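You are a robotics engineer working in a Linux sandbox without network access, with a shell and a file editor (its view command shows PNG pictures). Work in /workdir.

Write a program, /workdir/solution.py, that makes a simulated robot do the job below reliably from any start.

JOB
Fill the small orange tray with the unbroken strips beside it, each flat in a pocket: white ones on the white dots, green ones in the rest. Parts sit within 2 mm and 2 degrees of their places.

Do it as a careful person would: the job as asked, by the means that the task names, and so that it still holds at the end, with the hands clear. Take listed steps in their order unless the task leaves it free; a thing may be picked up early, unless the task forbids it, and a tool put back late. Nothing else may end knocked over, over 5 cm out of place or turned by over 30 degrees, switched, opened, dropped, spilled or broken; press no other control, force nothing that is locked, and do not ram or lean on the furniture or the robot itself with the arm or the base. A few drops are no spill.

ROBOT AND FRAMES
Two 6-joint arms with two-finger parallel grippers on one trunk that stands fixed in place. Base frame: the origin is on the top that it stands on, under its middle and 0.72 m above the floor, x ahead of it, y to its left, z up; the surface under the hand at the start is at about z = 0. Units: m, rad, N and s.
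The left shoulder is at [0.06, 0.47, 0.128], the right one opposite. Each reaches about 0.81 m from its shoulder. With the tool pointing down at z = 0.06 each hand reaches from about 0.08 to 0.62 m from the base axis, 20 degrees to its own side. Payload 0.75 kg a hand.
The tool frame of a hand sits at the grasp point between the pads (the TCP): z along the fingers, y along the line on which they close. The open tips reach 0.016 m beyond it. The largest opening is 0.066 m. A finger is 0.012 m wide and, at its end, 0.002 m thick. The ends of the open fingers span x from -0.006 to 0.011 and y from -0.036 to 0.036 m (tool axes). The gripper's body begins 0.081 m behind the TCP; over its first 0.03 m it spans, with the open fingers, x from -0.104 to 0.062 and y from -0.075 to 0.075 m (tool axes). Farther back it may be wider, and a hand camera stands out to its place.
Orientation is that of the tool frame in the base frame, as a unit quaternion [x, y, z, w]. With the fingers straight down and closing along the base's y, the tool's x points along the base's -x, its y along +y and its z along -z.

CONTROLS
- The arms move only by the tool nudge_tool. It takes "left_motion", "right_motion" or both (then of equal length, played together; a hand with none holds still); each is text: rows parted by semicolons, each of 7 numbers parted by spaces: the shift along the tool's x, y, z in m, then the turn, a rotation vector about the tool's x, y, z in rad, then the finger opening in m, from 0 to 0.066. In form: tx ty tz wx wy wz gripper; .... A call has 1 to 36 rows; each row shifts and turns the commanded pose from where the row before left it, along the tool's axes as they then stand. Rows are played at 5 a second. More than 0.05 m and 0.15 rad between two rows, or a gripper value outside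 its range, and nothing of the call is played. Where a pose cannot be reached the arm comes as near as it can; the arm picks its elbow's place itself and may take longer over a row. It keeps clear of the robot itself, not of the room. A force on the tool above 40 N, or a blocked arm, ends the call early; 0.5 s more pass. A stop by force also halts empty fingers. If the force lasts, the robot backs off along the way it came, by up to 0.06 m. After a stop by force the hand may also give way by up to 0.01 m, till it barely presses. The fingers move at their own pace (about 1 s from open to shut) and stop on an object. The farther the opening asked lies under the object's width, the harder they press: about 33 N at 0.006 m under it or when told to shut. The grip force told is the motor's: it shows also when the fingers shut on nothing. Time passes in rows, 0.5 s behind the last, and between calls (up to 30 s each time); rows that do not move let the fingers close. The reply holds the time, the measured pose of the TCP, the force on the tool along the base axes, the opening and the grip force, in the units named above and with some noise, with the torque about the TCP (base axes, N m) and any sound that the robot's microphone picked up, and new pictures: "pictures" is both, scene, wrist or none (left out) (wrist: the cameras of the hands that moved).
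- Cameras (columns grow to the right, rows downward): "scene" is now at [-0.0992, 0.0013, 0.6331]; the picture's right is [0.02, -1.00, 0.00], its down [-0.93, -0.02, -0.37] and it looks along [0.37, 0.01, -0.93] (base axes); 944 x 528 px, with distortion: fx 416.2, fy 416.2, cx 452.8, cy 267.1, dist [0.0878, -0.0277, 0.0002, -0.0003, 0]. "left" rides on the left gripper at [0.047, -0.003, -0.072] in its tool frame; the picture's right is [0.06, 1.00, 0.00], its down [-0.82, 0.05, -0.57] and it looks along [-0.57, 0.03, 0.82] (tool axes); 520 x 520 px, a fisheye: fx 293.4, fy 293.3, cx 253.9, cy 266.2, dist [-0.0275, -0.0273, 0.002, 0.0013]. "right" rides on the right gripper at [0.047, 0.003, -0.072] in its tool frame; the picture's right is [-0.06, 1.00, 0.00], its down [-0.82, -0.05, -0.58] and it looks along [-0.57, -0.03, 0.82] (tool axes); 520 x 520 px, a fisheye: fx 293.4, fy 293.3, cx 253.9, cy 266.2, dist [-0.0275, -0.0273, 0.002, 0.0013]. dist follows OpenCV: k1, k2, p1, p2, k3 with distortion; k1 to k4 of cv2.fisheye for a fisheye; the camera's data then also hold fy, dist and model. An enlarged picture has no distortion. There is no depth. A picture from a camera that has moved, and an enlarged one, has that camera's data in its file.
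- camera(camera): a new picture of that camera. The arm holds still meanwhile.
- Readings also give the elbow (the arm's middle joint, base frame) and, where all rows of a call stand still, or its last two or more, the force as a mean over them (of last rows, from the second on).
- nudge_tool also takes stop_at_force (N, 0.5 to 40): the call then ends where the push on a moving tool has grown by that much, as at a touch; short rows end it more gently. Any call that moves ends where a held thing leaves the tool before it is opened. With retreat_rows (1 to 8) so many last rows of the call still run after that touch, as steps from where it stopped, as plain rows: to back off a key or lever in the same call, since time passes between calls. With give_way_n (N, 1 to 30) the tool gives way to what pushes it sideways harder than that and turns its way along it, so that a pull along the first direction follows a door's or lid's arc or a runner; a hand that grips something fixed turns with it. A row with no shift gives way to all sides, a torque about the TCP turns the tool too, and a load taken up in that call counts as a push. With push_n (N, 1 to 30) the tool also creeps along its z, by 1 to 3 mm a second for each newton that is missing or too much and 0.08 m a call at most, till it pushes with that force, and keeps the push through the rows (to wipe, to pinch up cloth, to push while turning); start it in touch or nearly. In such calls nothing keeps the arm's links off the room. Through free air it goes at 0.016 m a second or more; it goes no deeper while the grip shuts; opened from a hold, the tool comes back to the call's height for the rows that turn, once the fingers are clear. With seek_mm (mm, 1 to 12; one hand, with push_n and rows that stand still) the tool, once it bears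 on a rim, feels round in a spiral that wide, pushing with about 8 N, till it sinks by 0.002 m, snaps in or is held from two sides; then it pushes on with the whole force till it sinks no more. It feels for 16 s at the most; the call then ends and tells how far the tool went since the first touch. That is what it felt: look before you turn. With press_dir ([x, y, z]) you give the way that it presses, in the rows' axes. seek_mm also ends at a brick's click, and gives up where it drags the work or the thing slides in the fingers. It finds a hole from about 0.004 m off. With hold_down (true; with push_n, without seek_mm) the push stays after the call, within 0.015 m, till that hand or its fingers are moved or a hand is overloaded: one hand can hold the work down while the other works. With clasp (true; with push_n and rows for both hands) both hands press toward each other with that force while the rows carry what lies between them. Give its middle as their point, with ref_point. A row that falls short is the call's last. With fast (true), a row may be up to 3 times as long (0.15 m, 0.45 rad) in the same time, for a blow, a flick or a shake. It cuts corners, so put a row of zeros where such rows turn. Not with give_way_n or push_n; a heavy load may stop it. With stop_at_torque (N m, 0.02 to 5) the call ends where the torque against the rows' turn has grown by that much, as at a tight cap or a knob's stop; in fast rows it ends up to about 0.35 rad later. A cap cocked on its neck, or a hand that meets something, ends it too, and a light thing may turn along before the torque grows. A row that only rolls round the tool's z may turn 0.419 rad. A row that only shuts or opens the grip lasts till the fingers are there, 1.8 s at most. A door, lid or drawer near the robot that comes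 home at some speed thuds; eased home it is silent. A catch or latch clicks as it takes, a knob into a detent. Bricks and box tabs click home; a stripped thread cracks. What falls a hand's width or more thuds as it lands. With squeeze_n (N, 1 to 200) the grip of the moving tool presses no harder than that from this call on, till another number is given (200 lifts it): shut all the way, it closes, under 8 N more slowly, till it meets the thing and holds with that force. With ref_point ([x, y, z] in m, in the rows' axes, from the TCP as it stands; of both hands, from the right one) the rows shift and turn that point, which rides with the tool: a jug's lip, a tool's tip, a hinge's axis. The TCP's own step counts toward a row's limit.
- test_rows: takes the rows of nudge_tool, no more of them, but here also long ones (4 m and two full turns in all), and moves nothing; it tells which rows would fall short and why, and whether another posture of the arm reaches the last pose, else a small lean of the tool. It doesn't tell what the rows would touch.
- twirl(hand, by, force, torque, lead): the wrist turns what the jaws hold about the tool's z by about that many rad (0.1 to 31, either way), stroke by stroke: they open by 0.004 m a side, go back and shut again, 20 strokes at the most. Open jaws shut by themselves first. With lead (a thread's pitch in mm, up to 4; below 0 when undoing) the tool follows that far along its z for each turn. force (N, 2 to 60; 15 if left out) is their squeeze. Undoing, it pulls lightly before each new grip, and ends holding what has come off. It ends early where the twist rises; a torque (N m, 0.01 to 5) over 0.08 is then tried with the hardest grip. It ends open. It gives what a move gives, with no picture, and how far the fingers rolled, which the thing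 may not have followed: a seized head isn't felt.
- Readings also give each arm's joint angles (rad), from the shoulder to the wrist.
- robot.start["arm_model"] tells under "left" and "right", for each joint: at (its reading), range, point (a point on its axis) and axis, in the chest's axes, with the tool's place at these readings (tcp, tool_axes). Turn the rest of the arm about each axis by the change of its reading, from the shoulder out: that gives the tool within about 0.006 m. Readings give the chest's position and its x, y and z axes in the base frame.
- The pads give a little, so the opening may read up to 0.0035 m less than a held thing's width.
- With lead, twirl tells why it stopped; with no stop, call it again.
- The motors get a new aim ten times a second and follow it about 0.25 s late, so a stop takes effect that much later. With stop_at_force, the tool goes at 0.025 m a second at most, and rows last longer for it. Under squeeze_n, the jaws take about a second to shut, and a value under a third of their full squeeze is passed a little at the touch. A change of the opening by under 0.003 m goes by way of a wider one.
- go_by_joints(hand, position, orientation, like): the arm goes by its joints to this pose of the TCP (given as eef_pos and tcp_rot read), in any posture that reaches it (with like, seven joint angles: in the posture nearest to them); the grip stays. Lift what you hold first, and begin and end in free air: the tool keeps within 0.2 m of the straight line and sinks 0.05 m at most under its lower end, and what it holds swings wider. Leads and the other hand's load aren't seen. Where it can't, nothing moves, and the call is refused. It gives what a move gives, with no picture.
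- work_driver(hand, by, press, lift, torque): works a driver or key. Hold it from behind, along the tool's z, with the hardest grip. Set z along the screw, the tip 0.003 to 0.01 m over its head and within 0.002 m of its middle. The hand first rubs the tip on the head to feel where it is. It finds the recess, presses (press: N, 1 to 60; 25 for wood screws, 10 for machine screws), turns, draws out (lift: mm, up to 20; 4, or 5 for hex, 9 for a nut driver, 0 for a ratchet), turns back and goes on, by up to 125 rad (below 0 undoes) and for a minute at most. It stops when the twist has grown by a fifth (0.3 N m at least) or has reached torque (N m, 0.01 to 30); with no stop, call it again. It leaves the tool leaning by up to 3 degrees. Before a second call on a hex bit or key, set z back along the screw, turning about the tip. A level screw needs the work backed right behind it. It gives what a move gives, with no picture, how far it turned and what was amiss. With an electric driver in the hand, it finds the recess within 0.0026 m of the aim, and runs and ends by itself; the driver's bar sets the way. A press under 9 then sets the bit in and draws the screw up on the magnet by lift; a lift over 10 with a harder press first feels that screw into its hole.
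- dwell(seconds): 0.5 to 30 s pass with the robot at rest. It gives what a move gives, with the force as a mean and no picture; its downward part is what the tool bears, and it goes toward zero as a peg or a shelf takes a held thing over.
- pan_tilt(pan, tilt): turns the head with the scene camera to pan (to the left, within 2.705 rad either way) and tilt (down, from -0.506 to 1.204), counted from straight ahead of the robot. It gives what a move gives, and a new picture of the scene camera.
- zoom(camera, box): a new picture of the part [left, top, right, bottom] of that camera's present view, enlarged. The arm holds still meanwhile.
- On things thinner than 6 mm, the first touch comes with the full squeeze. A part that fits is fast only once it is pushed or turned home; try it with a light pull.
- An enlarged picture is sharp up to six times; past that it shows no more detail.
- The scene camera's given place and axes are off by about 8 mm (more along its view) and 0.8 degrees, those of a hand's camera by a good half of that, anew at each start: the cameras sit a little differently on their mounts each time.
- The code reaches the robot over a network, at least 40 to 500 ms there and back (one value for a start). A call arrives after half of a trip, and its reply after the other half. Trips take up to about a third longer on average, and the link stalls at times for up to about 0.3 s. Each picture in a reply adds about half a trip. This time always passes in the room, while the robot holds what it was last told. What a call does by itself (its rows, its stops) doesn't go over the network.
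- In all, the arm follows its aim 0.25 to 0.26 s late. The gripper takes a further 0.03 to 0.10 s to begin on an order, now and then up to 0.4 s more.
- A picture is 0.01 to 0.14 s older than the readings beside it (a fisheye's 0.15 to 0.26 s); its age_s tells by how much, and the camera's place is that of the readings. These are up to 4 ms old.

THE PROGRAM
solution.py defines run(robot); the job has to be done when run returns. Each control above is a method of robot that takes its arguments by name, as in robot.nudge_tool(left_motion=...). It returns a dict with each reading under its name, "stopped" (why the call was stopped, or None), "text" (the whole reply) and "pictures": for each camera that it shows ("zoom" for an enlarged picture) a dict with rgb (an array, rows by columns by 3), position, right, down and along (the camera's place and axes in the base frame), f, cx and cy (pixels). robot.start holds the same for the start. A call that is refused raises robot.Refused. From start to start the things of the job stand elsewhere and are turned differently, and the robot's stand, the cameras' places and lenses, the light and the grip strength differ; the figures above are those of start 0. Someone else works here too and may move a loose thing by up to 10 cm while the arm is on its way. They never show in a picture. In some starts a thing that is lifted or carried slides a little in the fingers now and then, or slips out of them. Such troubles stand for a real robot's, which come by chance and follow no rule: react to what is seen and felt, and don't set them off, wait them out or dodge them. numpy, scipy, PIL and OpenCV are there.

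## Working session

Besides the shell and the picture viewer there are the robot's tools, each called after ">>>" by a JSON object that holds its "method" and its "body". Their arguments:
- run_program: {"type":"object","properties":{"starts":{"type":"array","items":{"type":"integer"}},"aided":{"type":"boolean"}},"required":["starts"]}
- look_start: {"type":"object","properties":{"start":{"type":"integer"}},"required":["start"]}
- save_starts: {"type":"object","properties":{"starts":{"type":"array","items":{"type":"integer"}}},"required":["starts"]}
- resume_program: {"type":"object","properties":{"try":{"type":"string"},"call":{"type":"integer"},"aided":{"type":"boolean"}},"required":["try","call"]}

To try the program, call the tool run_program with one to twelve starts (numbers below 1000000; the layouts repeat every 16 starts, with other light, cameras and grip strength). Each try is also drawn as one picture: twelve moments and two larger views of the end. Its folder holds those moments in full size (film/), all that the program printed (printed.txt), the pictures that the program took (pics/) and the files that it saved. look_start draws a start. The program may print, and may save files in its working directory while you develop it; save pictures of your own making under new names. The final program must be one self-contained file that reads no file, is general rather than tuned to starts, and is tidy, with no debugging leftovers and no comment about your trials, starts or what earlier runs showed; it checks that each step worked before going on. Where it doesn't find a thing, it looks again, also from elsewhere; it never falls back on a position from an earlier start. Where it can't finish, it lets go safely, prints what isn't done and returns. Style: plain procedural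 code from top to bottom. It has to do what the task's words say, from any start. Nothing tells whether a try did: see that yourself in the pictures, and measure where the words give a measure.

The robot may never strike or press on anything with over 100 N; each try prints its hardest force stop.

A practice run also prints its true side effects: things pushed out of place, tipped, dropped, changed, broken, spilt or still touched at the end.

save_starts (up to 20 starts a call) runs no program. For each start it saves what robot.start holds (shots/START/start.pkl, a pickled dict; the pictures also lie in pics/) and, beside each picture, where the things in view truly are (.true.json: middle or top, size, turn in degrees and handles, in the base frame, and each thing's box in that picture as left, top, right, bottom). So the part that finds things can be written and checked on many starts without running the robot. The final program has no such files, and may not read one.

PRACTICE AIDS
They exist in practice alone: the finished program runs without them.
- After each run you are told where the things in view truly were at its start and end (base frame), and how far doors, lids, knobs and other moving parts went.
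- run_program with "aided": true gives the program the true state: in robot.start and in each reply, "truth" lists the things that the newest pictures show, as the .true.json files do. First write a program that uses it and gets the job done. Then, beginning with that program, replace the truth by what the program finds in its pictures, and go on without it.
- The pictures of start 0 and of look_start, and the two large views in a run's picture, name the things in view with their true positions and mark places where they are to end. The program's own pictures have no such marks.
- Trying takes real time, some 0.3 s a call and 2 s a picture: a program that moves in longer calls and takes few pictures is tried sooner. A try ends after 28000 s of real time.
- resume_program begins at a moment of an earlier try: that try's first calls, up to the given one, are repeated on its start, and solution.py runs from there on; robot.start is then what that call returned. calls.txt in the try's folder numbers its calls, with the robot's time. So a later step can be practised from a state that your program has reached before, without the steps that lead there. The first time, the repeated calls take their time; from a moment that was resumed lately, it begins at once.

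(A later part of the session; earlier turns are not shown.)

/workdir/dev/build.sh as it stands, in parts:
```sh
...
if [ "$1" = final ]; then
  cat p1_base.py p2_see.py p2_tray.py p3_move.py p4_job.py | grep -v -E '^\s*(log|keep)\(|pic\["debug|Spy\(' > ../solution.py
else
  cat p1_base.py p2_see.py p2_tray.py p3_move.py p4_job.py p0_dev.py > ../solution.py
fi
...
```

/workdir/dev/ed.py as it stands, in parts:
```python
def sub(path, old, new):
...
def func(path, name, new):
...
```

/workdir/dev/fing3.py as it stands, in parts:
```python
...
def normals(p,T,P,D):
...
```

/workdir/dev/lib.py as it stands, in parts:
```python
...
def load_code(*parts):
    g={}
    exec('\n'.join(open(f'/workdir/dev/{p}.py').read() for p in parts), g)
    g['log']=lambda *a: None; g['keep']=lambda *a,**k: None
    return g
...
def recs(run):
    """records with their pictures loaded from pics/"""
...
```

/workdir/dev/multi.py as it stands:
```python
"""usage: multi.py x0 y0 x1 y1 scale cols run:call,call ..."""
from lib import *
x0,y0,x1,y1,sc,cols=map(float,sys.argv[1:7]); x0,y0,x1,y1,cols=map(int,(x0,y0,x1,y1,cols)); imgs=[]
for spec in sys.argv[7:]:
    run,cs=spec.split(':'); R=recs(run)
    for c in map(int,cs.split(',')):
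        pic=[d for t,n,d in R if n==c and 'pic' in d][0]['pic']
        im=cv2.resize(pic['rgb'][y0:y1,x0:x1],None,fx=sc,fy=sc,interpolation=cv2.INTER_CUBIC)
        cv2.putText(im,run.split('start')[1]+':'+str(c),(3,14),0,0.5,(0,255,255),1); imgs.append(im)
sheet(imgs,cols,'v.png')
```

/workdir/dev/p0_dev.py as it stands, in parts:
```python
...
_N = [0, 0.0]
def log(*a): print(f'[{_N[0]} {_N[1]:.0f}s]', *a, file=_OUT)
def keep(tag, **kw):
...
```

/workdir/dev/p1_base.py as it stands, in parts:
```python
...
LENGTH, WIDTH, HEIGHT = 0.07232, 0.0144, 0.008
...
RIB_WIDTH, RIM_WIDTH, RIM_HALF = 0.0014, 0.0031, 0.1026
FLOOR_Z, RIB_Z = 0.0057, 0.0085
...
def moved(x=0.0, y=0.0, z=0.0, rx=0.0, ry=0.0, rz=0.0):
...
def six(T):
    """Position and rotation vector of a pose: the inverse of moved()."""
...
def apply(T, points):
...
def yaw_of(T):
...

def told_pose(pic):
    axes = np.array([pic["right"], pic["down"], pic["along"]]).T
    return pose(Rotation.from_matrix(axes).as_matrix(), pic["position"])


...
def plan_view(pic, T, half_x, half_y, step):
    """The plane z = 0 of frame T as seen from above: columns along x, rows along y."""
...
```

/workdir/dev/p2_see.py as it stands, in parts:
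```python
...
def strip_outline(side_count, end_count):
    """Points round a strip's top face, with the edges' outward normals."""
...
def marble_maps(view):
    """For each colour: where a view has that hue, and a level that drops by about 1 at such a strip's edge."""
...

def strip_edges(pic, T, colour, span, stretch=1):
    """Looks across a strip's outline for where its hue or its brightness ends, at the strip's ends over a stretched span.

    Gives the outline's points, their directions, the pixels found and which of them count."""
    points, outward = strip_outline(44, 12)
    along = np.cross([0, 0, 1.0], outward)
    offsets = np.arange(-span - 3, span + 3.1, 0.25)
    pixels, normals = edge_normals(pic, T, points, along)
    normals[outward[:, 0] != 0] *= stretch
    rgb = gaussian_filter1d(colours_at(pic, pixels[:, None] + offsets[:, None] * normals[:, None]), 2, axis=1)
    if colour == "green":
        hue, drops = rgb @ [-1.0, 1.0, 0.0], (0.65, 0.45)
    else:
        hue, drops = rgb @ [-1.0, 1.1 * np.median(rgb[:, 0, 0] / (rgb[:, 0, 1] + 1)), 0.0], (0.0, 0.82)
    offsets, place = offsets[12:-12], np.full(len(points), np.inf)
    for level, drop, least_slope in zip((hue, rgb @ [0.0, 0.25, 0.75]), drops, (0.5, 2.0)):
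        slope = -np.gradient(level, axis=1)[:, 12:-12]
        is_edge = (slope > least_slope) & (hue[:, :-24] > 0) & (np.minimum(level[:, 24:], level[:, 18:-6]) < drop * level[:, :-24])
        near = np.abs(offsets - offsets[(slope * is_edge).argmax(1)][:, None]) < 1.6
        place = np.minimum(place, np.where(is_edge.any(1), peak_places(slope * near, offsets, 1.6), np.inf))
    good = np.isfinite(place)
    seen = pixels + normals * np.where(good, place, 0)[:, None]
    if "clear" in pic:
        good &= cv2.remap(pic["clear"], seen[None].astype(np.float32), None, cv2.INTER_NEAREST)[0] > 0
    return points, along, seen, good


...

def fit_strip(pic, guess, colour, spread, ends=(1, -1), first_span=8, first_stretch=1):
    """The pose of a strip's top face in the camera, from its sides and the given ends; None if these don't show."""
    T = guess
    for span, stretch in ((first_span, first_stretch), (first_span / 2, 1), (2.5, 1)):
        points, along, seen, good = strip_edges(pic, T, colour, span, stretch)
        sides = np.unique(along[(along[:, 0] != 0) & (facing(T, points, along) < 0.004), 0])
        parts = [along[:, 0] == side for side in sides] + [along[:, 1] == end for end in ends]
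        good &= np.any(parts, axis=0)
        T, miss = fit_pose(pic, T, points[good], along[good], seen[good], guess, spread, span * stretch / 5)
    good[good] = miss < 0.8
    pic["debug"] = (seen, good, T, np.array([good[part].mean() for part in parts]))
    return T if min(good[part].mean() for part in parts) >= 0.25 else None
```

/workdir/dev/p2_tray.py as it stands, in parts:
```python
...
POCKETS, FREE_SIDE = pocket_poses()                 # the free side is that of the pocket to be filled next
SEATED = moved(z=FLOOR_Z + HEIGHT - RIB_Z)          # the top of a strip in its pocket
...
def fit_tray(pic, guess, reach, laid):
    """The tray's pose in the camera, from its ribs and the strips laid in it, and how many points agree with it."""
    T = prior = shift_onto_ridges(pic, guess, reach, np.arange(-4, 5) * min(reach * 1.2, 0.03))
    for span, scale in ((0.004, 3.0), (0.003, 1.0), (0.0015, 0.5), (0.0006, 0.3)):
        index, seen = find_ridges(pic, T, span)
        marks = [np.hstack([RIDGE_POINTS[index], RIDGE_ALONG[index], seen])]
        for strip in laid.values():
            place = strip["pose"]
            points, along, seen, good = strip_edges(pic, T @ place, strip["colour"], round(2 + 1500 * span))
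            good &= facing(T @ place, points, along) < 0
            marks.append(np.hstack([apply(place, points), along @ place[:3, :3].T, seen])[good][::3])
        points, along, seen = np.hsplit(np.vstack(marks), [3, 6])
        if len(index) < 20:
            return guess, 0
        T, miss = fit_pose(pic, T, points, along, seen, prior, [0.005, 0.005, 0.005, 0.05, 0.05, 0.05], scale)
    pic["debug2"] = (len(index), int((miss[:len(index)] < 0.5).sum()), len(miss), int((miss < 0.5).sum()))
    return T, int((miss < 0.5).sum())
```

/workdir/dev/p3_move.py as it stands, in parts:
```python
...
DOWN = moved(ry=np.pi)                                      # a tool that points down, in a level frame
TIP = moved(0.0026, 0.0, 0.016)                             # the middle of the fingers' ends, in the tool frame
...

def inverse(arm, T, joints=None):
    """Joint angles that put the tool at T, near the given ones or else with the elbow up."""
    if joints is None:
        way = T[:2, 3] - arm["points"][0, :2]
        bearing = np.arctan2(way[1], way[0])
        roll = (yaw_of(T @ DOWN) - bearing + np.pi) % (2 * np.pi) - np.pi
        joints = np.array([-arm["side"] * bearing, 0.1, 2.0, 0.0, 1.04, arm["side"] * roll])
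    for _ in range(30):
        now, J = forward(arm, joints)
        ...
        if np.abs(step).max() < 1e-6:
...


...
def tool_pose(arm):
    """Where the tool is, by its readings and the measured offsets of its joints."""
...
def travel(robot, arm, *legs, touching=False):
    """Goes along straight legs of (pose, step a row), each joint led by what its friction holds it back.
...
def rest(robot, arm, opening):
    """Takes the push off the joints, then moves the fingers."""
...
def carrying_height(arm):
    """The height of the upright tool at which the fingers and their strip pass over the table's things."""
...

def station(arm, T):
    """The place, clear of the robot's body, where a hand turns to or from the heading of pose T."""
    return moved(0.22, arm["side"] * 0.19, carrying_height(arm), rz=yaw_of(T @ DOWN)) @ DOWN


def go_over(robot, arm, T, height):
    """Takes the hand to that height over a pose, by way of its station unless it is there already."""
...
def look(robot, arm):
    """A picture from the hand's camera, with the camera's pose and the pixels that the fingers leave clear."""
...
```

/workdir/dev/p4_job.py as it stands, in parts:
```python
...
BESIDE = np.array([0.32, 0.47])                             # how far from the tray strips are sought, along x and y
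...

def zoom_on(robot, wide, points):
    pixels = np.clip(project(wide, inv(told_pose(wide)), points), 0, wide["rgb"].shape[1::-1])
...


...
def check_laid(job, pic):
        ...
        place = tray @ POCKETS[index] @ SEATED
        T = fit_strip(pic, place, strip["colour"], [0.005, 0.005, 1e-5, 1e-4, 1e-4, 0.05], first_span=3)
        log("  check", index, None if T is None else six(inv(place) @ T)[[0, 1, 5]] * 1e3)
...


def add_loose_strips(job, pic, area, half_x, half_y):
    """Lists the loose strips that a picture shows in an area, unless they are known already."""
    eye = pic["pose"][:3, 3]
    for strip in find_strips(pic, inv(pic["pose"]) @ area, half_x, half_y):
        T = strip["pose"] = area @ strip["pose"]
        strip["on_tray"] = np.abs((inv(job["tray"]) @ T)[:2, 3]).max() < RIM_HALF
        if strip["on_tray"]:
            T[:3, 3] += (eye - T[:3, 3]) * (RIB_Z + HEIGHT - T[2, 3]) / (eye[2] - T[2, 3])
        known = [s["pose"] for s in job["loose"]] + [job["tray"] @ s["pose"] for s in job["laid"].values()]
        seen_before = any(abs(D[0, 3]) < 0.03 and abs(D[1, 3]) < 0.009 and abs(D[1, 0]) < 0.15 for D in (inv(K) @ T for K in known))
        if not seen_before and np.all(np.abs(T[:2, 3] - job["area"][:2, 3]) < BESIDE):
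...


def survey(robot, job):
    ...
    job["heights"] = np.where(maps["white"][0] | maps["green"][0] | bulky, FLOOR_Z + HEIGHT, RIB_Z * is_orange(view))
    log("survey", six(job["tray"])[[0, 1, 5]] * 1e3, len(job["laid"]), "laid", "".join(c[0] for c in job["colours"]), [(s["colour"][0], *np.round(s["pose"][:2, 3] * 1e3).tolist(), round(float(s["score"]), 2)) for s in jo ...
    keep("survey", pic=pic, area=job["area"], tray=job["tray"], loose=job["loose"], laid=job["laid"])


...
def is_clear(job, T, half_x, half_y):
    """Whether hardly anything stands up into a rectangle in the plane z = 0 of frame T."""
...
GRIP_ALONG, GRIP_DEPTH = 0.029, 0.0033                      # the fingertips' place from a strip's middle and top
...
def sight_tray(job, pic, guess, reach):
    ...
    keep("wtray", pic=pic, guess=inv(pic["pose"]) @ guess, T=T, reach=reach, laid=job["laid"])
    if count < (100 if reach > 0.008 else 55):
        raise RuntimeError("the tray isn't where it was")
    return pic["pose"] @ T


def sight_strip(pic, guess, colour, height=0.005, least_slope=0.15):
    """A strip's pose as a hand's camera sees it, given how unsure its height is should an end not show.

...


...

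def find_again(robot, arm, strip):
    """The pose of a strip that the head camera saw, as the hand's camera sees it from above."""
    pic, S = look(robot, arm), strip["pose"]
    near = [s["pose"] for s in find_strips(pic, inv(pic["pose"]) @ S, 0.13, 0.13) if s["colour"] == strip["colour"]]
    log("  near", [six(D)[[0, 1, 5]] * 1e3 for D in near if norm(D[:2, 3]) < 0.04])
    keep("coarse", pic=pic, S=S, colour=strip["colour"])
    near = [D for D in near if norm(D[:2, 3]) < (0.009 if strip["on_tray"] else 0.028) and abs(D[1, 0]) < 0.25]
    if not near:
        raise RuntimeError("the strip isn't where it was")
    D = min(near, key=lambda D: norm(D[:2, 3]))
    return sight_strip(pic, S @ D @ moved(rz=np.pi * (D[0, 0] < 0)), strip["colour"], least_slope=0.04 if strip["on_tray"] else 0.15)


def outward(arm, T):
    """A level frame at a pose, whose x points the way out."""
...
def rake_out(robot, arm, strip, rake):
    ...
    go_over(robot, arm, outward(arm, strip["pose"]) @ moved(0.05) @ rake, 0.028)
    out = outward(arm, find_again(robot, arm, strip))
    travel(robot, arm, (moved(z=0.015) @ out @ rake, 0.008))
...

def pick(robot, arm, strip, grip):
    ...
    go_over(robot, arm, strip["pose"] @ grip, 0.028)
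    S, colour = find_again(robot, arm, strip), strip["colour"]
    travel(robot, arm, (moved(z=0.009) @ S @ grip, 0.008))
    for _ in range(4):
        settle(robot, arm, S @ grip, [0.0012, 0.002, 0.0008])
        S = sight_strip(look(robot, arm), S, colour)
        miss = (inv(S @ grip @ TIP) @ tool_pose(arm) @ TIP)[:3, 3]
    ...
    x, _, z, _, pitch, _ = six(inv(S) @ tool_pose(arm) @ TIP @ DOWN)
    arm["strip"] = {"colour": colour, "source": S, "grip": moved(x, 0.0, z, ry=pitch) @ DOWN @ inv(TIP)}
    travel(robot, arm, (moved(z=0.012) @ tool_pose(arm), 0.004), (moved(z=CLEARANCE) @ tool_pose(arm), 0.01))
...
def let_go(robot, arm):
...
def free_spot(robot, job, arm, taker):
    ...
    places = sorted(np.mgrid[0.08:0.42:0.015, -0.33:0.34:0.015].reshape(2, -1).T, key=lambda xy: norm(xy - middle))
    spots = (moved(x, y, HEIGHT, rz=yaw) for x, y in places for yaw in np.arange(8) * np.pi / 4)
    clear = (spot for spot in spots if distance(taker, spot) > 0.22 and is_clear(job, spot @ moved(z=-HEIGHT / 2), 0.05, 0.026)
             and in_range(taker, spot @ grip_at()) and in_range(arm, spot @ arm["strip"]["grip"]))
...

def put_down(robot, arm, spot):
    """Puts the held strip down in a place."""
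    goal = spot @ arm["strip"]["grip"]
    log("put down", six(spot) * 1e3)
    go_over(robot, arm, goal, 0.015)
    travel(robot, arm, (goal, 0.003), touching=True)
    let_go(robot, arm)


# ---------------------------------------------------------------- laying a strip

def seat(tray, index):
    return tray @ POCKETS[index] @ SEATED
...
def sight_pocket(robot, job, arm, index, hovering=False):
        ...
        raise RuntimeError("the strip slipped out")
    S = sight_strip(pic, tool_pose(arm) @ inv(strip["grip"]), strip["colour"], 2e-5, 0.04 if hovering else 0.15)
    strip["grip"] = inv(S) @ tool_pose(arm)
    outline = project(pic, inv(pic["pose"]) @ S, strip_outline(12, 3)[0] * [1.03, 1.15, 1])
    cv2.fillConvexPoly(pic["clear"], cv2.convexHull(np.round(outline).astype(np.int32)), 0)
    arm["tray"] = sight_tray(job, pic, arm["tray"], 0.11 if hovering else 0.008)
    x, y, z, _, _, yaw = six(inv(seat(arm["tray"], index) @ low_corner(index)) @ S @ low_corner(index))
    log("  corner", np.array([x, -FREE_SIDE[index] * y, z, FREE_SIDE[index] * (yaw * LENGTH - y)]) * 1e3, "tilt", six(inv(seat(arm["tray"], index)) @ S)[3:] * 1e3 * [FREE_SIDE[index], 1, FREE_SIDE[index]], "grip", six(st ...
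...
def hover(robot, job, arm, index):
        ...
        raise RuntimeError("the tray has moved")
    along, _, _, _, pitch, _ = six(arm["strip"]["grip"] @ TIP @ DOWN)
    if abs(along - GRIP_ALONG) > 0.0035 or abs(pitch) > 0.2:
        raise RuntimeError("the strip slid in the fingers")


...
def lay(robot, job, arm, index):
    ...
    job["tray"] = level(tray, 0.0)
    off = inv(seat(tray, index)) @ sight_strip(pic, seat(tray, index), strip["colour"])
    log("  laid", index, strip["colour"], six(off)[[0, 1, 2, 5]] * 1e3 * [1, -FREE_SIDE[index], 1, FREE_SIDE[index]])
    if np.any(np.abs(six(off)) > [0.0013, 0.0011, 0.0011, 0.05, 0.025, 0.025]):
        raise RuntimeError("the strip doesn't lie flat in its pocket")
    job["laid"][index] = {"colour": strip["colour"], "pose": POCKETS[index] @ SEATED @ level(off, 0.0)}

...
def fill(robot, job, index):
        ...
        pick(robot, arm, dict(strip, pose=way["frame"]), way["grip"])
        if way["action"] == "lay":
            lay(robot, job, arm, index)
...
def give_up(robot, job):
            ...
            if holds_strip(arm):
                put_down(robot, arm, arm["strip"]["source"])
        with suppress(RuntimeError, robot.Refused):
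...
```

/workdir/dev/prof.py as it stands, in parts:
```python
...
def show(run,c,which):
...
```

View /workdir/dev/v.png

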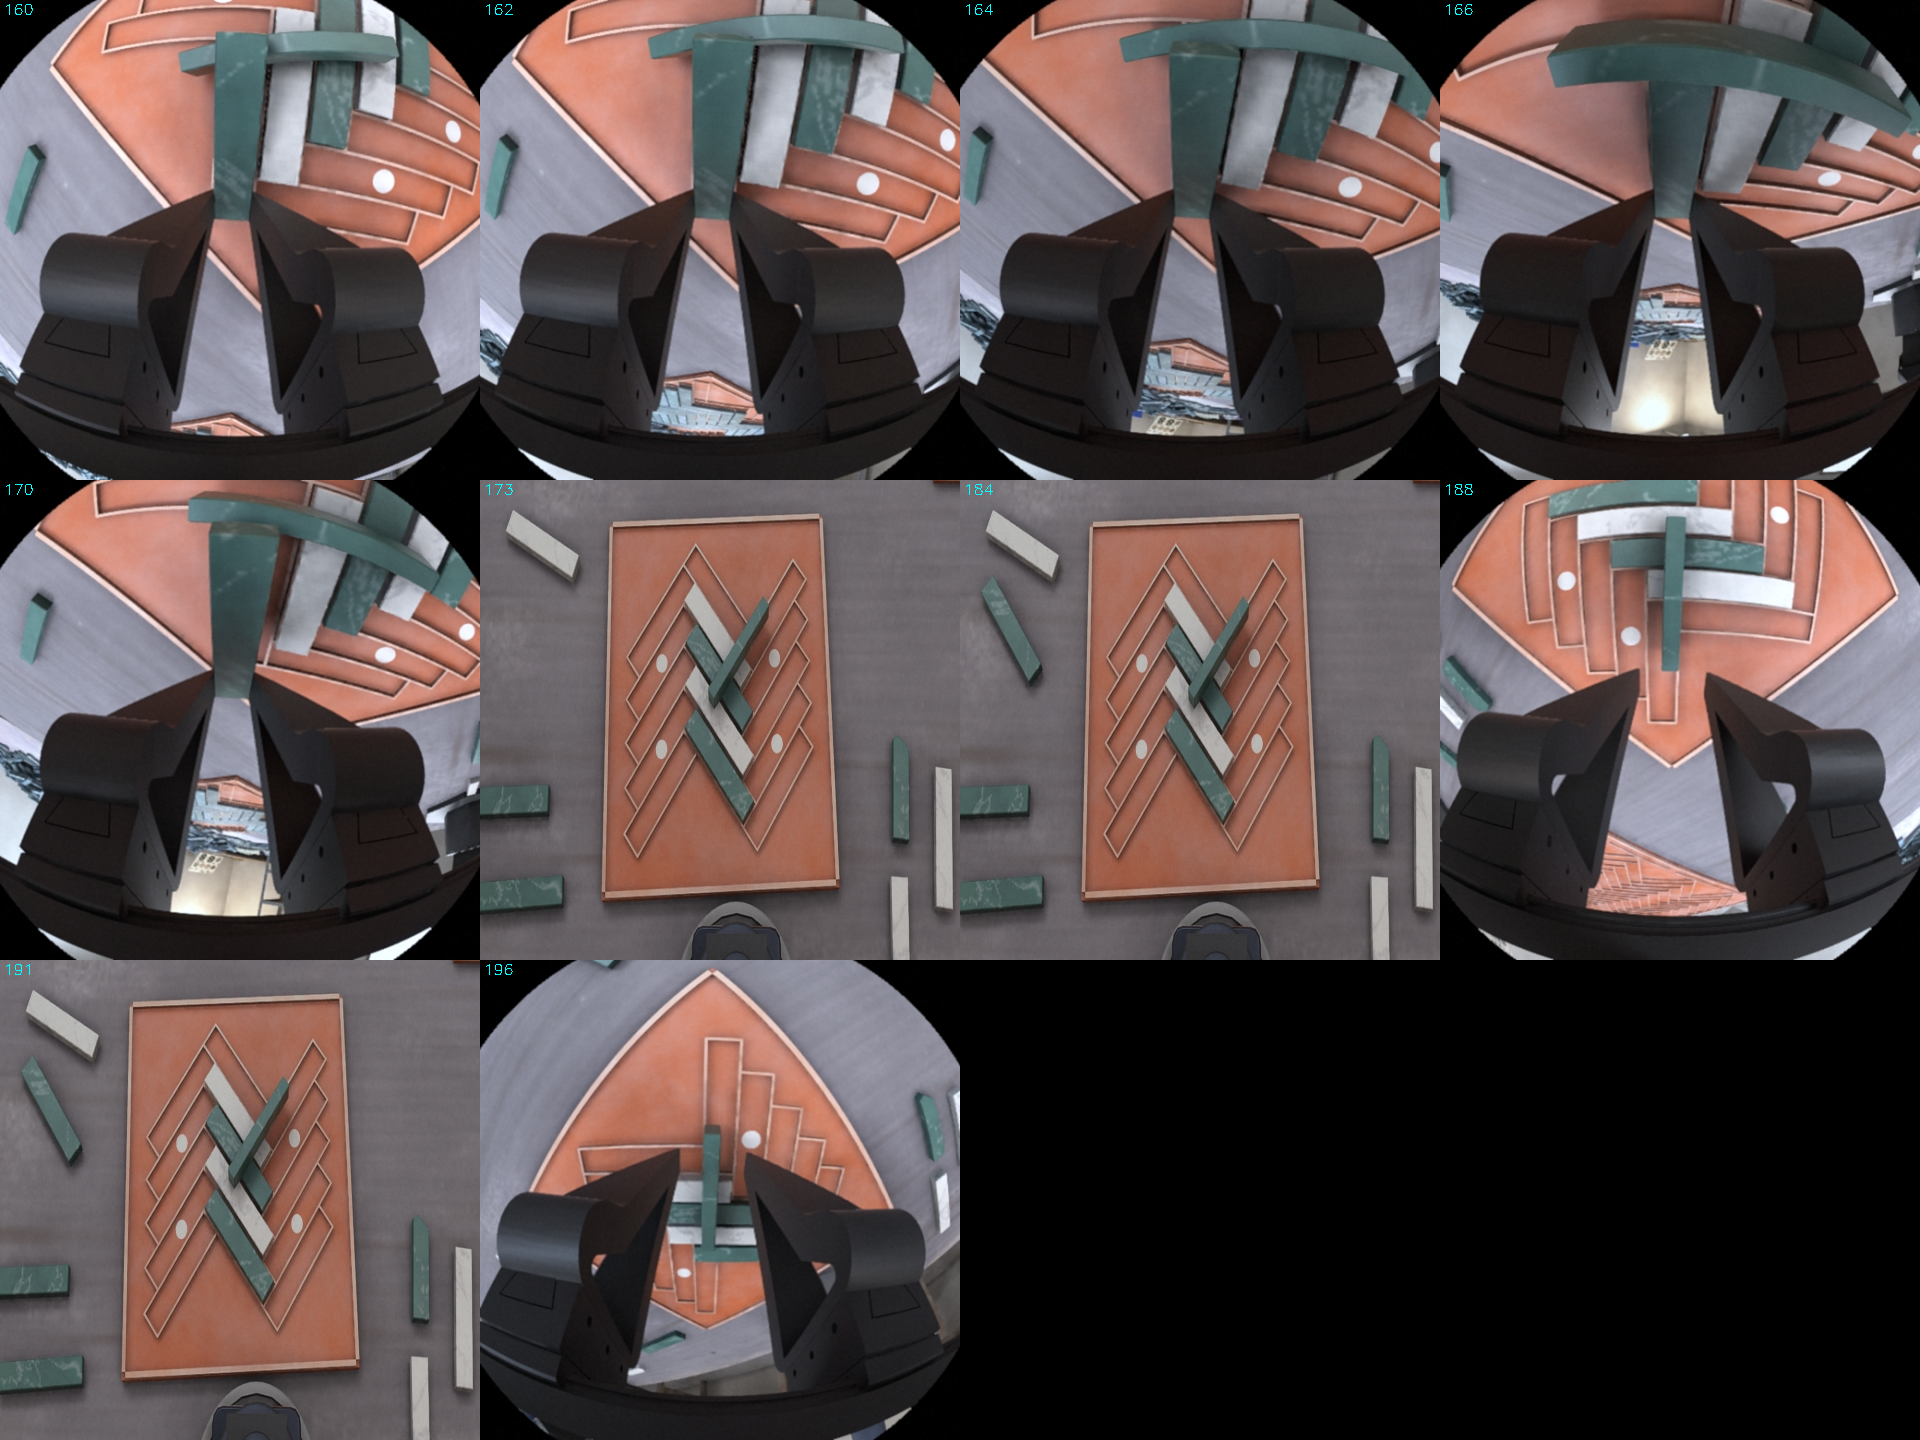

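```bash
cd /workdir/dev; for r in $(cd ../runs; ls -d 019_* 02*); do grep -B2 " laid [0-9]" ../runs/$r/out.txt | tr -s ' ' | python -c "
import sys,re
L=sys.stdin.read().split('--\n')
for b in L:
    ls=b.strip().split('\n')
    if not ls[-1]: continue
    v=list(map(float,re.findall(r'\[([-\d. ]+)\]',ls[-1])[-1].split()))
    if v[2]>=0.25 or v[0]<-0.6 or v[1]<-0.65: print('$r',' '.join(l.split('s] ')[1] for l in ls[:-1]),ls[-1])
"; done | cut -c1-220; python multi.py 130 0 400 330 2.4 3 021_start26:622,624,628
```

```text
019_start25 free pitch [ 0.8 48.7] strip 2 [ 93.2 90.9 100. 100. ] [ 0.2 -0.3 0.3 0.1 0.2 -7.4] [132 251s] laid 4 green [ 0.2 -0.3 0.3 7.4]
019_start29 free pitch [ 0.5 28.5] strip 2 [100. 100. 100. 100.] [ 0.2 -0.4 0.3 0.1 0.2 -3.2] [32 58s] laid 0 green [ 0.2 -0.4 0.3 3.2]
019_start30 free pitch [ 1.9 75.7] strip 2 [ 93.2 88.6 100. 100. ] [-0.9 -0.4 0.7 0. 0.2 -3.2] [150 280s] laid 4 green [-0.9 -0.4 0.7 3.2]
019_start30 free pitch [ -0.7 -70.6] strip 2 [ 81.8 97.7 100. 100. ] [ 0.3 0.7 -0.2 0. -0.2 0.7] [218 398s] laid 7 green [ 0.3 -0.7 -0.2 0.7]
019_start31 free pitch [0.3 9.2] strip 2 [100. 100. 100. 100.] [ 0.3 0.7 0.1 -0. 0. 0.9] [186 369s] laid 6 white [ 0.3 -0.7 0.1 0.9]
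020_start24 free pitch [ 0.6 19.2] strip 2 0.001 [100. 100. 100. 100.] [-0.3 0.5 0.3 -0. 0.1 5.5] [182 402s] laid 6 white [-0.3 -0.5 0.3 5.5]
020_start26 free pitch [ 0.7 53.9] strip 2 0.001 [100. 97.7 100. 100. ] [ 0.1 -0. 0.3 0. 0.2 -3.6] [144 290s] laid 4 green [ 0.1 -0. 0.3 3.6]
021_start24 free pitch [ 0.6 28.4] strip 2 0.001 [ 52.3 93.2 100. 100. ] [-0.7 -0.4 0.1 -0.1 0.1 2.3] [207 450s] laid 5 green [-0.7 0.4 0.1 2.3]
021_start26 free pitch [ 0.9 26.2] strip 2 0.001 [ 97.7 95.5 100. 100. ] [-0.7 0.5 0.7 0. 0.1 -3.9] [628 1284s] laid 14 green [-0.7 -0.5 0.7 -3.9]
021_start28 free pitch [ 0.2 -55.8] strip 2 0.001 [ 65.9 97.7 100. 100. ] [-0.2 -0.2 0.3 -0. -0. 1.3] [328 717s] laid 5 green [-0.2 0.2 0.3 1.3]
```

View /workdir/dev/v.png

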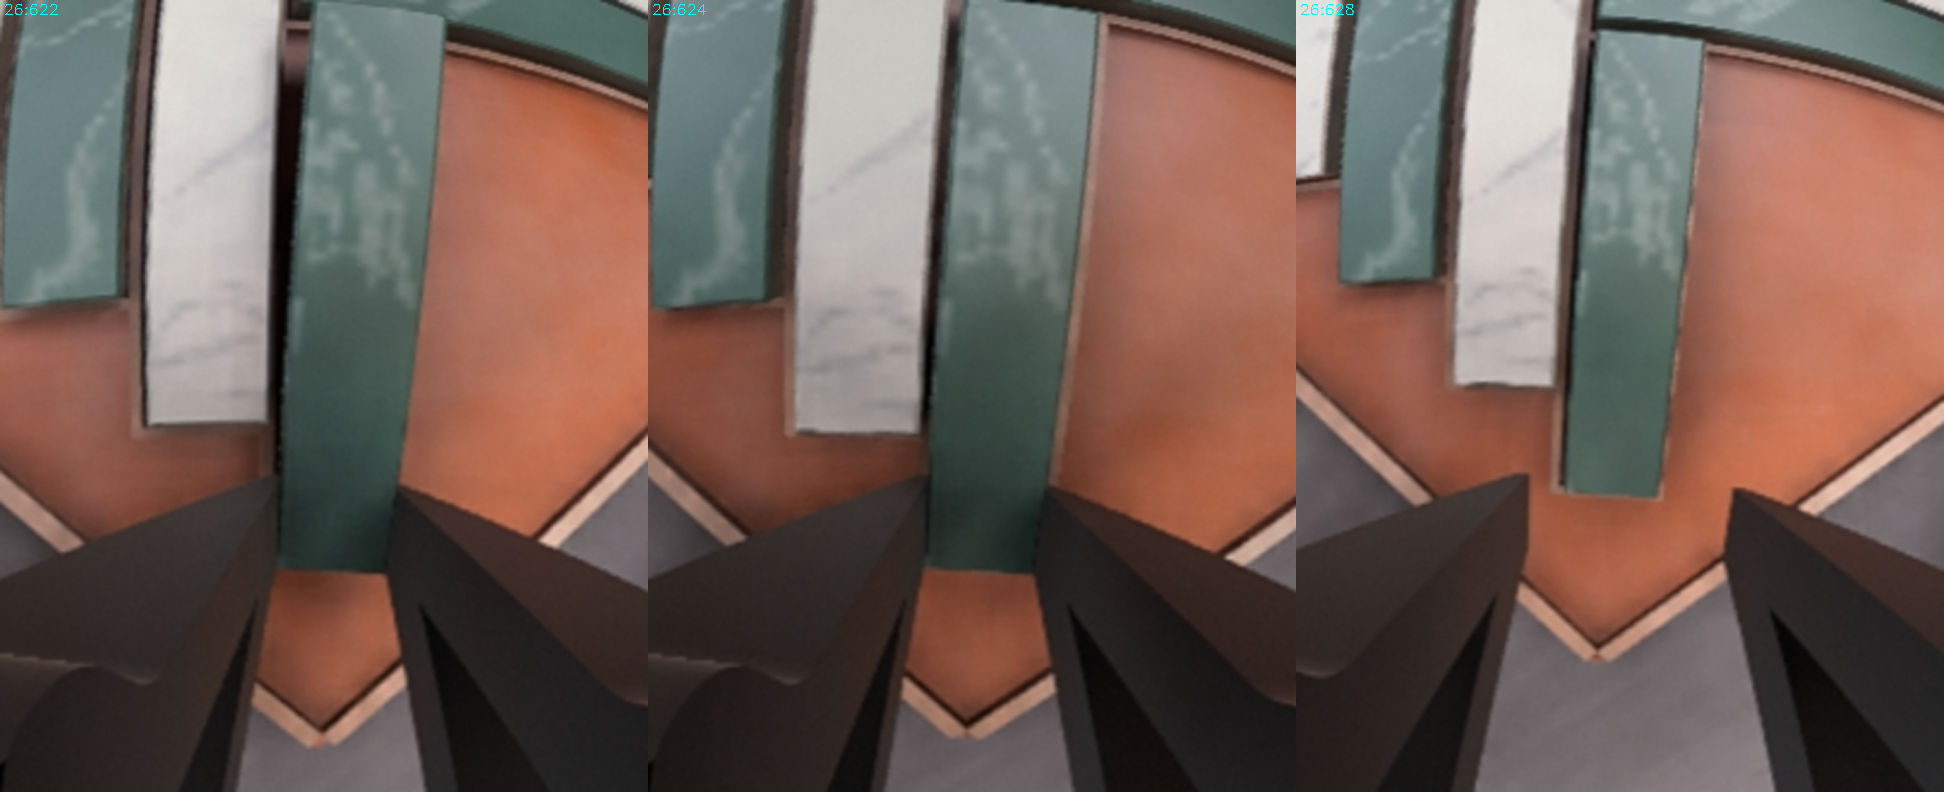

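```bash
cd /workdir/dev; cat > x7.py <<'E'
from ed import *
S='p2_see.py'; J='p4_job.py'; M='p3_move.py'
func(S,'strip_outline','''def strip_outline(width, side_count, end_count):
    """Points round a strip's top face, with the edges' outward normals."""
    rows = []
    for side in (1, -1):
        for x in np.linspace(-0.46, 0.46, side_count) * LENGTH:
            rows.append([x, side * width / 2, 0, 0, side, 0])
        for y in np.linspace(-0.35, 0.35, end_count) * width:
            rows.append([side * LENGTH / 2, y, 0, side, 0, 0])
    return np.hsplit(np.array(rows), 2)
''')
func(S,'find_strips','''def strip_scores(layers, spots, width, yaw):
    """How well a whole strip fits at each of these spots of a plan view, from 0 to 1."""
    outline, outward = strip_outline(width, 12, 3)
    face = np.array([[x, y * width, 0] for x in np.linspace(-0.032, 0.032, 12) for y in (-0.28, 0, 0.28)])
    on, inside, outside = (
        cv2.remap(layers, np.float32(spots[:, None] + 1000 * apply(moved(rz=yaw), points)[:, :2]), None, cv2.INTER_LINEAR)
        for points in (face, outline - 0.002 * outward, outline + 0.002 * outward))
    cover, or_hidden, _ = on.reshape(-1, 12, 3, 3).mean(2).T
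    cover[[0, 1, -2, -1]] = or_hidden[[0, 1, -2, -1]]       # an end may reach under the robot
    edge = np.clip(inside[..., 2] - outside[..., 2], 0, 1)
    sides, ends = np.minimum(edge[:, :12].mean(1), edge[:, 15:27].mean(1)), edge[:, outward[:, 0] != 0].mean(1)
    unbroken = np.minimum(cover[0] + cover[1], cover[-1] + cover[-2]) > 1.2
    return (0.7 * sides + 0.3 * ends) * cover.mean(0) * unbroken


def find_strips(pic, T, half_x, half_y):
    """Unbroken strips whose tops lie near the plane z = 0 of frame T, or that stand there on a narrow side."""
    maps, dark = marble_maps(plan_view(pic, T, half_x, half_y, 0.001))
    options = []
    for colour, (hue, level) in maps.items():
        hue, hue_or_dark = (cv2.morphologyEx(np.float32(mask), cv2.MORPH_CLOSE, np.ones((3, 3))) for mask in (hue, hue | dark))
        spots = 2 * np.argwhere(cv2.blur(hue, (7, 7))[::2, ::2] > 0.7)[:32000, ::-1]
        if len(spots) == 0:
            continue
        layers, places = np.dstack([hue, hue_or_dark, level]), spots / 1000 - [half_x, half_y]
        for (width, odds), yaw in product(((WIDTH, 1.0), (HEIGHT, 0.85)), np.radians(np.arange(0, 180, 3))):
            score = odds * strip_scores(layers, spots, width, yaw)
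            options += [(score[i], colour, width, *places[i], yaw) for i in np.flatnonzero(score > 0.55)]
    strips = []
    for score, colour, width, x, y, yaw in sorted(options, reverse=True):
        others = [np.abs(apply(inv(s["pose"]), np.array([x, y, 0]))) for s in strips if s["colour"] == colour]
        if not any(along < 0.05 and across < 0.011 for along, across, _ in others):
            strips.append({"colour": colour, "width": width, "pose": moved(x, y, rz=yaw)})
            log("", strips[-1].update(score=score), skip=True)
    return [dict(strip, pose=raised(strip["pose"], inv(T), WIDTH - strip["width"])) for strip in strips]
''')
sub('p1_base.py','def told_pose(pic):','''def raised(T, camera, height):
    """A pose moved up by that much along a camera's line of sight."""
    sight = (camera - T)[:3, 3]
    return moved(*sight * height / sight[2]) @ T


def told_pose(pic):''')
sub('p0_dev.py',"def log(*a): print(f'[{_N[0]} {_N[1]:.0f}s]', *a, file=_OUT)","def log(*a, skip=False):\n    if not skip: print(f'[{_N[0]} {_N[1]:.0f}s]', *a, file=_OUT)")
sub(S,'def strip_edges(pic, T, colour, span, stretch=1):','def strip_edges(pic, T, strip, span, stretch=1):')
sub(S,'strip_outline(44, 12)','strip_outline(strip["width"], 44, 12)')
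sub(S,'    if colour == "green":','    if strip["colour"] == "green":')
sub(S,'def fit_strip(pic, guess, colour,','def fit_strip(pic, guess, strip,')
sub(S,'strip_edges(pic, T, colour, span, stretch)\n        sides','strip_edges(pic, T, strip, span, stretch)\n        sides')
sub('p2_tray.py','T @ place, strip["colour"], round','T @ place, strip, round')
sub(J,'fit_strip(pic, place, strip["colour"], ','fit_strip(pic, place, strip, ')
func(J,'add_loose_strips','''def add_loose_strips(job, pic, area, half_x, half_y):
    """Lists the loose strips that a picture shows in an area, unless they are known already."""
    for strip in find_strips(pic, inv(pic["pose"]) @ area, half_x, half_y):
        on_tray = np.abs((inv(job["tray"]) @ area @ strip["pose"])[:2, 3]).max() < RIM_HALF
        T = raised(area @ strip["pose"], pic["pose"], RIB_Z * on_tray)
        known = [s["pose"] for s in job["loose"]] + [job["tray"] @ s["pose"] for s in job["laid"].values()]
        is_new = all(np.any(np.abs(inv(K) @ T)[[0, 1, 1], [3, 3, 0]] > [0.03, 0.009, 0.15]) for K in known)
        if is_new and np.all(np.abs(T[:2, 3] - job["area"][:2, 3]) < BESIDE):
            job["loose"].append(dict(strip, pose=T, on_tray=on_tray))
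''')
sub(J,'''        is_new = all(np.any(np.abs(inv(K) @ T)[[0, 1, 1], [3, 3, 0]] > [0.03, 0.009, 0.15]) for K in known)
        if is_new and''','''        if not any(is_near(K, T, 0.03, 0.009, 0.15) for K in known) and''')
sub(J,'def zoom_on(','''def is_near(S, T, along, across, turn):
    """Whether two strips' poses agree that closely, whichever way round they point."""
    off = np.abs(inv(S) @ T)
    return off[0, 3] < along and off[1, 3] < across and off[1, 0] < turn


def zoom_on(''')
sub(J,'round(float(s["score"]), 2))','round(float(s["score"]), 2), *("N" * (s["width"] < WIDTH)))')
func(J,'sight_strip','''def sight_strip(pic, guess, strip, height=0.005, least_slope=0.15):
    """A strip's pose as a hand's camera sees it, given how unsure its height is should an end not show.

    Slope shows poorly, so the guess's slope stands unless it is off by more than least_slope."""
    guess = inv(pic["pose"]) @ guess
    T = fit_strip(pic, guess, strip, 0.005, 0.1, first_stretch=2)
    log("   free pitch", None if T is None else six(inv(guess) @ T)[[2, 4]] * 1e3)
    if T is not None and abs(six(inv(guess) @ T)[4]) > least_slope:
        log("   strip SLOPED", pic["debug"][3] * 100, six(inv(guess) @ T) * 1e3)
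        keep("wstrip", pic=pic, guess=guess, T=T, colour=strip["colour"], ends=(1, -1))
        return pic["pose"] @ T
    for height_spread, slope_spread, ends, stretch in ((0.005, 0.001, (1, -1), 1), (height, 0.001, (1,), 1),
                                                       (height, 0.001, (-1,), 1), (height, 0.001, (1,), 3), (0.005, 0.1, (1,), 1)):
        T = fit_strip(pic, guess, strip, height_spread, slope_spread, ends, first_stretch=stretch)
        log("   strip", len(ends), slope_spread, pic["debug"][3] * 100, None if T is None else six(inv(guess) @ T) * 1e3)
        keep("wstrip", pic=pic, guess=guess, T=T, colour=strip["colour"], ends=ends)
        if T is not None:
            return pic["pose"] @ T
    raise RuntimeError("the strip isn't where it was")
''')
sub(S,'def fit_strip(pic, guess, strip, spread, ends','def fit_strip(pic, guess, strip, height_spread, slope_spread, ends')
sub(S,'''None if these don't show."""
    T = guess
''','''None if these don't show."""
    T, spread = guess, [0.005, 0.005, height_spread, 0.001, slope_spread, 0.05]
''')
sub(J,'strip, [0.005, 0.005, 1e-5, 1e-4, 1e-4, 0.05], first_span=3)','strip, 1e-5, 1e-4, first_span=3)')
func(J,'find_again','''def find_again(robot, arm, strip):
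    """A strip that the head camera saw, as the hand's camera sees it from above."""
    pic, S = look(robot, arm), strip["pose"]
    reach, least_slope = (0.012, 0.04) if strip["on_tray"] else (0.026, 0.15)
    near = [other for other in find_strips(pic, inv(pic["pose"]) @ S, 0.13, 0.13)
            if other["colour"] == strip["colour"] and is_near(S, S @ other["pose"], reach, reach, 0.25)]
    log("  near", [(six(s["pose"])[[0, 1, 5]] * 1e3, s["width"], round(float(s["score"]), 2)) for s in near])
    keep("coarse", pic=pic, S=S, colour=strip["colour"])
    if not near:
        raise RuntimeError("the strip isn't where it was")
    found = min(near, key=lambda other: norm(other["pose"][:2, 3]))
    guess = S @ found["pose"] @ moved(rz=np.pi * (found["pose"][0, 0] < 0))
    return dict(found, pose=sight_strip(pic, guess, found, least_slope=least_slope))
''')
sub(J,'outward(arm, find_again(robot, arm, strip))','outward(arm, find_again(robot, arm, strip)["pose"])')
sub(J,'''    S, colour = find_again(robot, arm, strip), strip["colour"]
''','''    strip = find_again(robot, arm, strip)
    S = strip["pose"]
''')
sub(J,'sight_strip(look(robot, arm), S, colour)','sight_strip(look(robot, arm), S, strip)')
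sub(J,'''{"colour": colour, "source": S, "grip": moved(x, 0.0, z, ry=pitch) @ DOWN @ inv(TIP)}''','''dict(strip, pose=S, grip=moved(x, 0.0, z, ry=pitch) @ DOWN @ inv(TIP))''')
sub(J,'arm["strip"]["source"]','arm["strip"]["pose"]')
func(J,'put_down','''def put_down(robot, arm, spot):
    """Puts the held strip down in a place. If it stands on a narrow side, a finger then lays it over."""
    standing = arm["strip"]["width"] < WIDTH
    goal = spot @ arm["strip"]["grip"]
    log("put down", six(spot) * 1e3, standing)
    go_over(robot, arm, goal, 0.015)
    travel(robot, arm, (goal, 0.003), touching=True)
    if standing:
        rest(robot, arm, 0.036)
        travel(robot, arm, (moved(*0.028 * spot[:2, 1], -0.001) @ tool_pose(arm), 0.002), touching=True)
    let_go(robot, arm)
''')
sub(J,'''    spots = (moved(x, y, HEIGHT, rz=yaw)''','''    top = HEIGHT + WIDTH - arm["strip"]["width"]
    spots = (moved(x, y, top, rz=yaw)''')
sub(J,'is_clear(job, spot @ moved(z=-HEIGHT / 2), 0.05, 0.026)','is_clear(job, level(spot, 0.004), 0.05, 0.026)')
sub(J,'inv(strip["grip"]), strip["colour"], 2e-5','inv(strip["grip"]), strip, 2e-5')
sub(J,'strip_outline(12, 3)[0]','strip_outline(WIDTH, 12, 3)[0]')
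sub(J,'''    along, _, _, _, pitch, _ = six(arm["strip"]["grip"] @ TIP @ DOWN)
    if abs(along - GRIP_ALONG) > 0.0035 or abs(pitch) > 0.2:
        raise RuntimeError("the strip slid in the fingers")
''','')
sub(J,'''    strip["grip"] = inv(S) @ tool_pose(arm)
''','''    strip["grip"] = inv(S) @ tool_pose(arm)
    along, _, _, _, pitch, _ = six(strip["grip"] @ TIP @ DOWN)
    if abs(along - GRIP_ALONG) > 0.004 or abs(pitch) > 0.2:
        raise RuntimeError("the strip slid in the fingers")
''')
sub(J,'sight_strip(pic, seat(tray, index), strip["colour"])','sight_strip(pic, seat(tray, index), strip)')
sub(J,'''    if np.any(np.abs(six(off)) > [0.0013, 0.0011, 0.0011, 0.05, 0.025, 0.025]):''','''    if off[2, 3] > 0.0005 or np.any(np.abs(six(off)) > [0.0013, 0.0011, 0.0013, 0.05, 0.025, 0.025]):''')
sub(J,'''{"colour": strip["colour"], "pose": POCKETS[index] @ SEATED @ level(off, 0.0)}''','''dict(strip, pose=POCKETS[index] @ SEATED @ level(off, 0.0))''')
sub(J,'''        if way["action"] == "lay":''','''        if way["action"] == "lay" and arm["strip"]["width"] == WIDTH:''')
sub(J,'''    if count < (100 if reach > 0.008 else 55):
        raise RuntimeError("the tray isn't where it was")
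    return pic["pose"] @ T''','''    if count < (55 if norm((pic["pose"] @ T - guess)[:2, 3]) < 0.01 else 100):
        raise RuntimeError("the tray isn't where it was")
    return pic["pose"] @ T''')
sub(M,'''def inverse(arm, T, joints=None):''','''def bearing_and_roll(arm, T):
    """The direction of a tool pose from the arm's base, and the tool's heading from that direction."""
    way = T[:2, 3] - arm["points"][0, :2]
    bearing = np.arctan2(way[1], way[0])
    return bearing, yaw_of(moved(rz=-bearing) @ T @ DOWN)


def inverse(arm, T, joints=None):''')
sub(M,'''        way = T[:2, 3] - arm["points"][0, :2]
        bearing = np.arctan2(way[1], way[0])
        roll = (yaw_of(T @ DOWN) - bearing + np.pi) % (2 * np.pi) - np.pi
        joints''','''        bearing, roll = bearing_and_roll(arm, T)
        joints''')
func(M,'station','''def station(arm, T):
    """The place, clear of the robot's body, where a hand turns to or from the heading of pose T, as far as its wrist goes."""
    place = moved(0.22, arm["side"] * 0.19, carrying_height(arm))
    bearing = bearing_and_roll(arm, place)[0]
    return place @ moved(rz=np.clip(sum(bearing_and_roll(arm, T)), bearing - 2.85, bearing + 2.85)) @ DOWN
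''')
E
python x7.py; ./build.sh; cat > t_find.py <<'E'
from lib import *
import time
G=load_code('p1_base','p2_see','p2_tray'); globals().update(G)
for run in sys.argv[1:]:
    n_ok=0; dt=[]
    for t,n,d in recs(run):
        if t=='survey':
            t0=time.time(); S=find_strips(d['pic'],inv(d['pic']['pose'])@d['area'],0.32,0.47); dt.append(time.time()-t0); A=d['area']
        elif t=='coarse':
            S=find_strips(d['pic'],inv(d['pic']['pose'])@d['S'],0.13,0.13); A=d['S']; S=[s for s in S if norm(s['pose'][:2,3])<0.03]
        else: continue
        N=[(s['colour'],*np.round((A@s['pose'])[:2,3]*1e3).tolist(),round(float(s['score']),2)) for s in S if s['width']<WIDTH]
        if N: print(run,t,n,N)
        n_ok+=1
    print(run,n_ok,np.round(np.mean(dt),2))
E
python t_find.py $(cd ../runs; ls -d 02*) | cut -c1-150 | head -90
```

```text
1144 /workdir/solution.pyTraceback (most recent call last):
  File "/workdir/dev/t_find.py", line 8, in <module>
    t0=time.time(); S=find_strips(d['pic'],inv(d['pic']['pose'])@d['area'],0.32,0.47); dt.append(time.time()-t0); A=d['area']
                      ~~~~~~~~~~~^^^^^^^^^^^^^^^^^^^^^^^^^^^^^^^^^^^^^^^^^^^^^^^^^^^^
  File "<string>", line 220, in find_strips
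TypeError: load_code.<locals>.<lambda>() got an unexpected keyword argument 'skip'
```

```bash
cd /workdir/dev; sed -i "s/g\['log'\]=lambda \*a: None/g['log']=lambda *a,**k: None/" lib.py; python t_find.py $(cd ../runs; ls -d 02*) | cut -c1-150 | head -90
```

```text
020_start17 19 1.93
020_start19 19 2.32
020_start21 19 1.77
020_start24 19 1.6
020_start26 19 2.22
020_start28 19 2.39
020_start30 25 2.26
020_start31 23 2.25
021_start17 34 2.39
021_start19 37 2.25
021_start21 44 1.97
021_start24 43 2.0
021_start26 40 2.32
021_start28 survey 82 [('green', 206.0, -215.0, 0.82)]
021_start28 survey 93 [('green', 206.0, -215.0, 0.81)]
021_start28 coarse 119 [('green', 203.0, -215.0, 0.73)]
021_start28 survey 174 [('green', 189.0, -3.0, 0.77)]
021_start28 survey 185 [('green', 189.0, -3.0, 0.76)]
021_start28 coarse 188 [('green', 181.0, 1.0, 0.69)]
021_start28 survey 192 [('green', 189.0, -1.0, 0.76)]
021_start28 coarse 196 [('green', 185.0, -3.0, 0.68)]
021_start28 survey 201 [('green', 189.0, -1.0, 0.76)]
021_start28 coarse 204 [('green', 183.0, -1.0, 0.69)]
021_start28 survey 208 [('green', 189.0, -1.0, 0.76)]
021_start28 coarse 212 [('green', 185.0, -3.0, 0.68)]
021_start28 survey 217 [('green', 189.0, -1.0, 0.76)]
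021_start28 coarse 220 [('green', 188.0, -6.0, 0.68)]
021_start28 survey 224 [('green', 189.0, -3.0, 0.77)]
021_start28 coarse 228 [('green', 185.0, -3.0, 0.68)]
021_start28 survey 233 [('green', 189.0, -3.0, 0.77)]
021_start28 coarse 237 [('green', 183.0, -3.0, 0.71)]
021_start28 survey 242 [('green', 189.0, -3.0, 0.76)]
021_start28 coarse 245 [('green', 181.0, -1.0, 0.68)]
021_start28 survey 249 [('green', 189.0, -3.0, 0.75)]
021_start28 coarse 252 [('green', 189.0, -9.0, 0.69)]
021_start28 survey 256 [('green', 189.0, -1.0, 0.77)]
021_start28 coarse 260 [('green', 182.0, -0.0, 0.67)]
021_start28 survey 265 [('green', 189.0, -3.0, 0.76)]
021_start28 coarse 269 [('green', 183.0, -3.0, 0.72)]
021_start28 survey 274 [('green', 189.0, -3.0, 0.77)]
021_start28 survey 294 [('green', 189.0, -3.0, 0.77)]
021_start28 survey 305 [('green', 189.0, -1.0, 0.77)]
021_start28 survey 401 [('green', 189.0, -5.0, 0.78)]
021_start28 survey 412 [('green', 189.0, -5.0, 0.78)]
021_start28 coarse 415 [('green', 187.0, -9.0, 0.74)]
021_start28 survey 432 [('green', 189.0, -5.0, 0.78)]
021_start28 coarse 457 [('green', 186.0, -11.0, 0.68)]
021_start28 survey 461 [('green', 189.0, -7.0, 0.77)]
021_start28 coarse 464 [('green', 190.0, -15.0, 0.68)]
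021_start28 survey 468 [('green', 189.0, -7.0, 0.78)]
021_start28 survey 542 [('green', 187.0, -5.0, 0.76)]
021_start28 survey 553 [('green', 189.0, -5.0, 0.76)]
021_start28 survey 576 [('green', 189.0, -5.0, 0.78)]
021_start28 survey 661 [('green', 187.0, -1.0, 0.76)]
021_start28 survey 683 [('green', 187.0, -1.0, 0.76)]
021_start28 64 2.13
```

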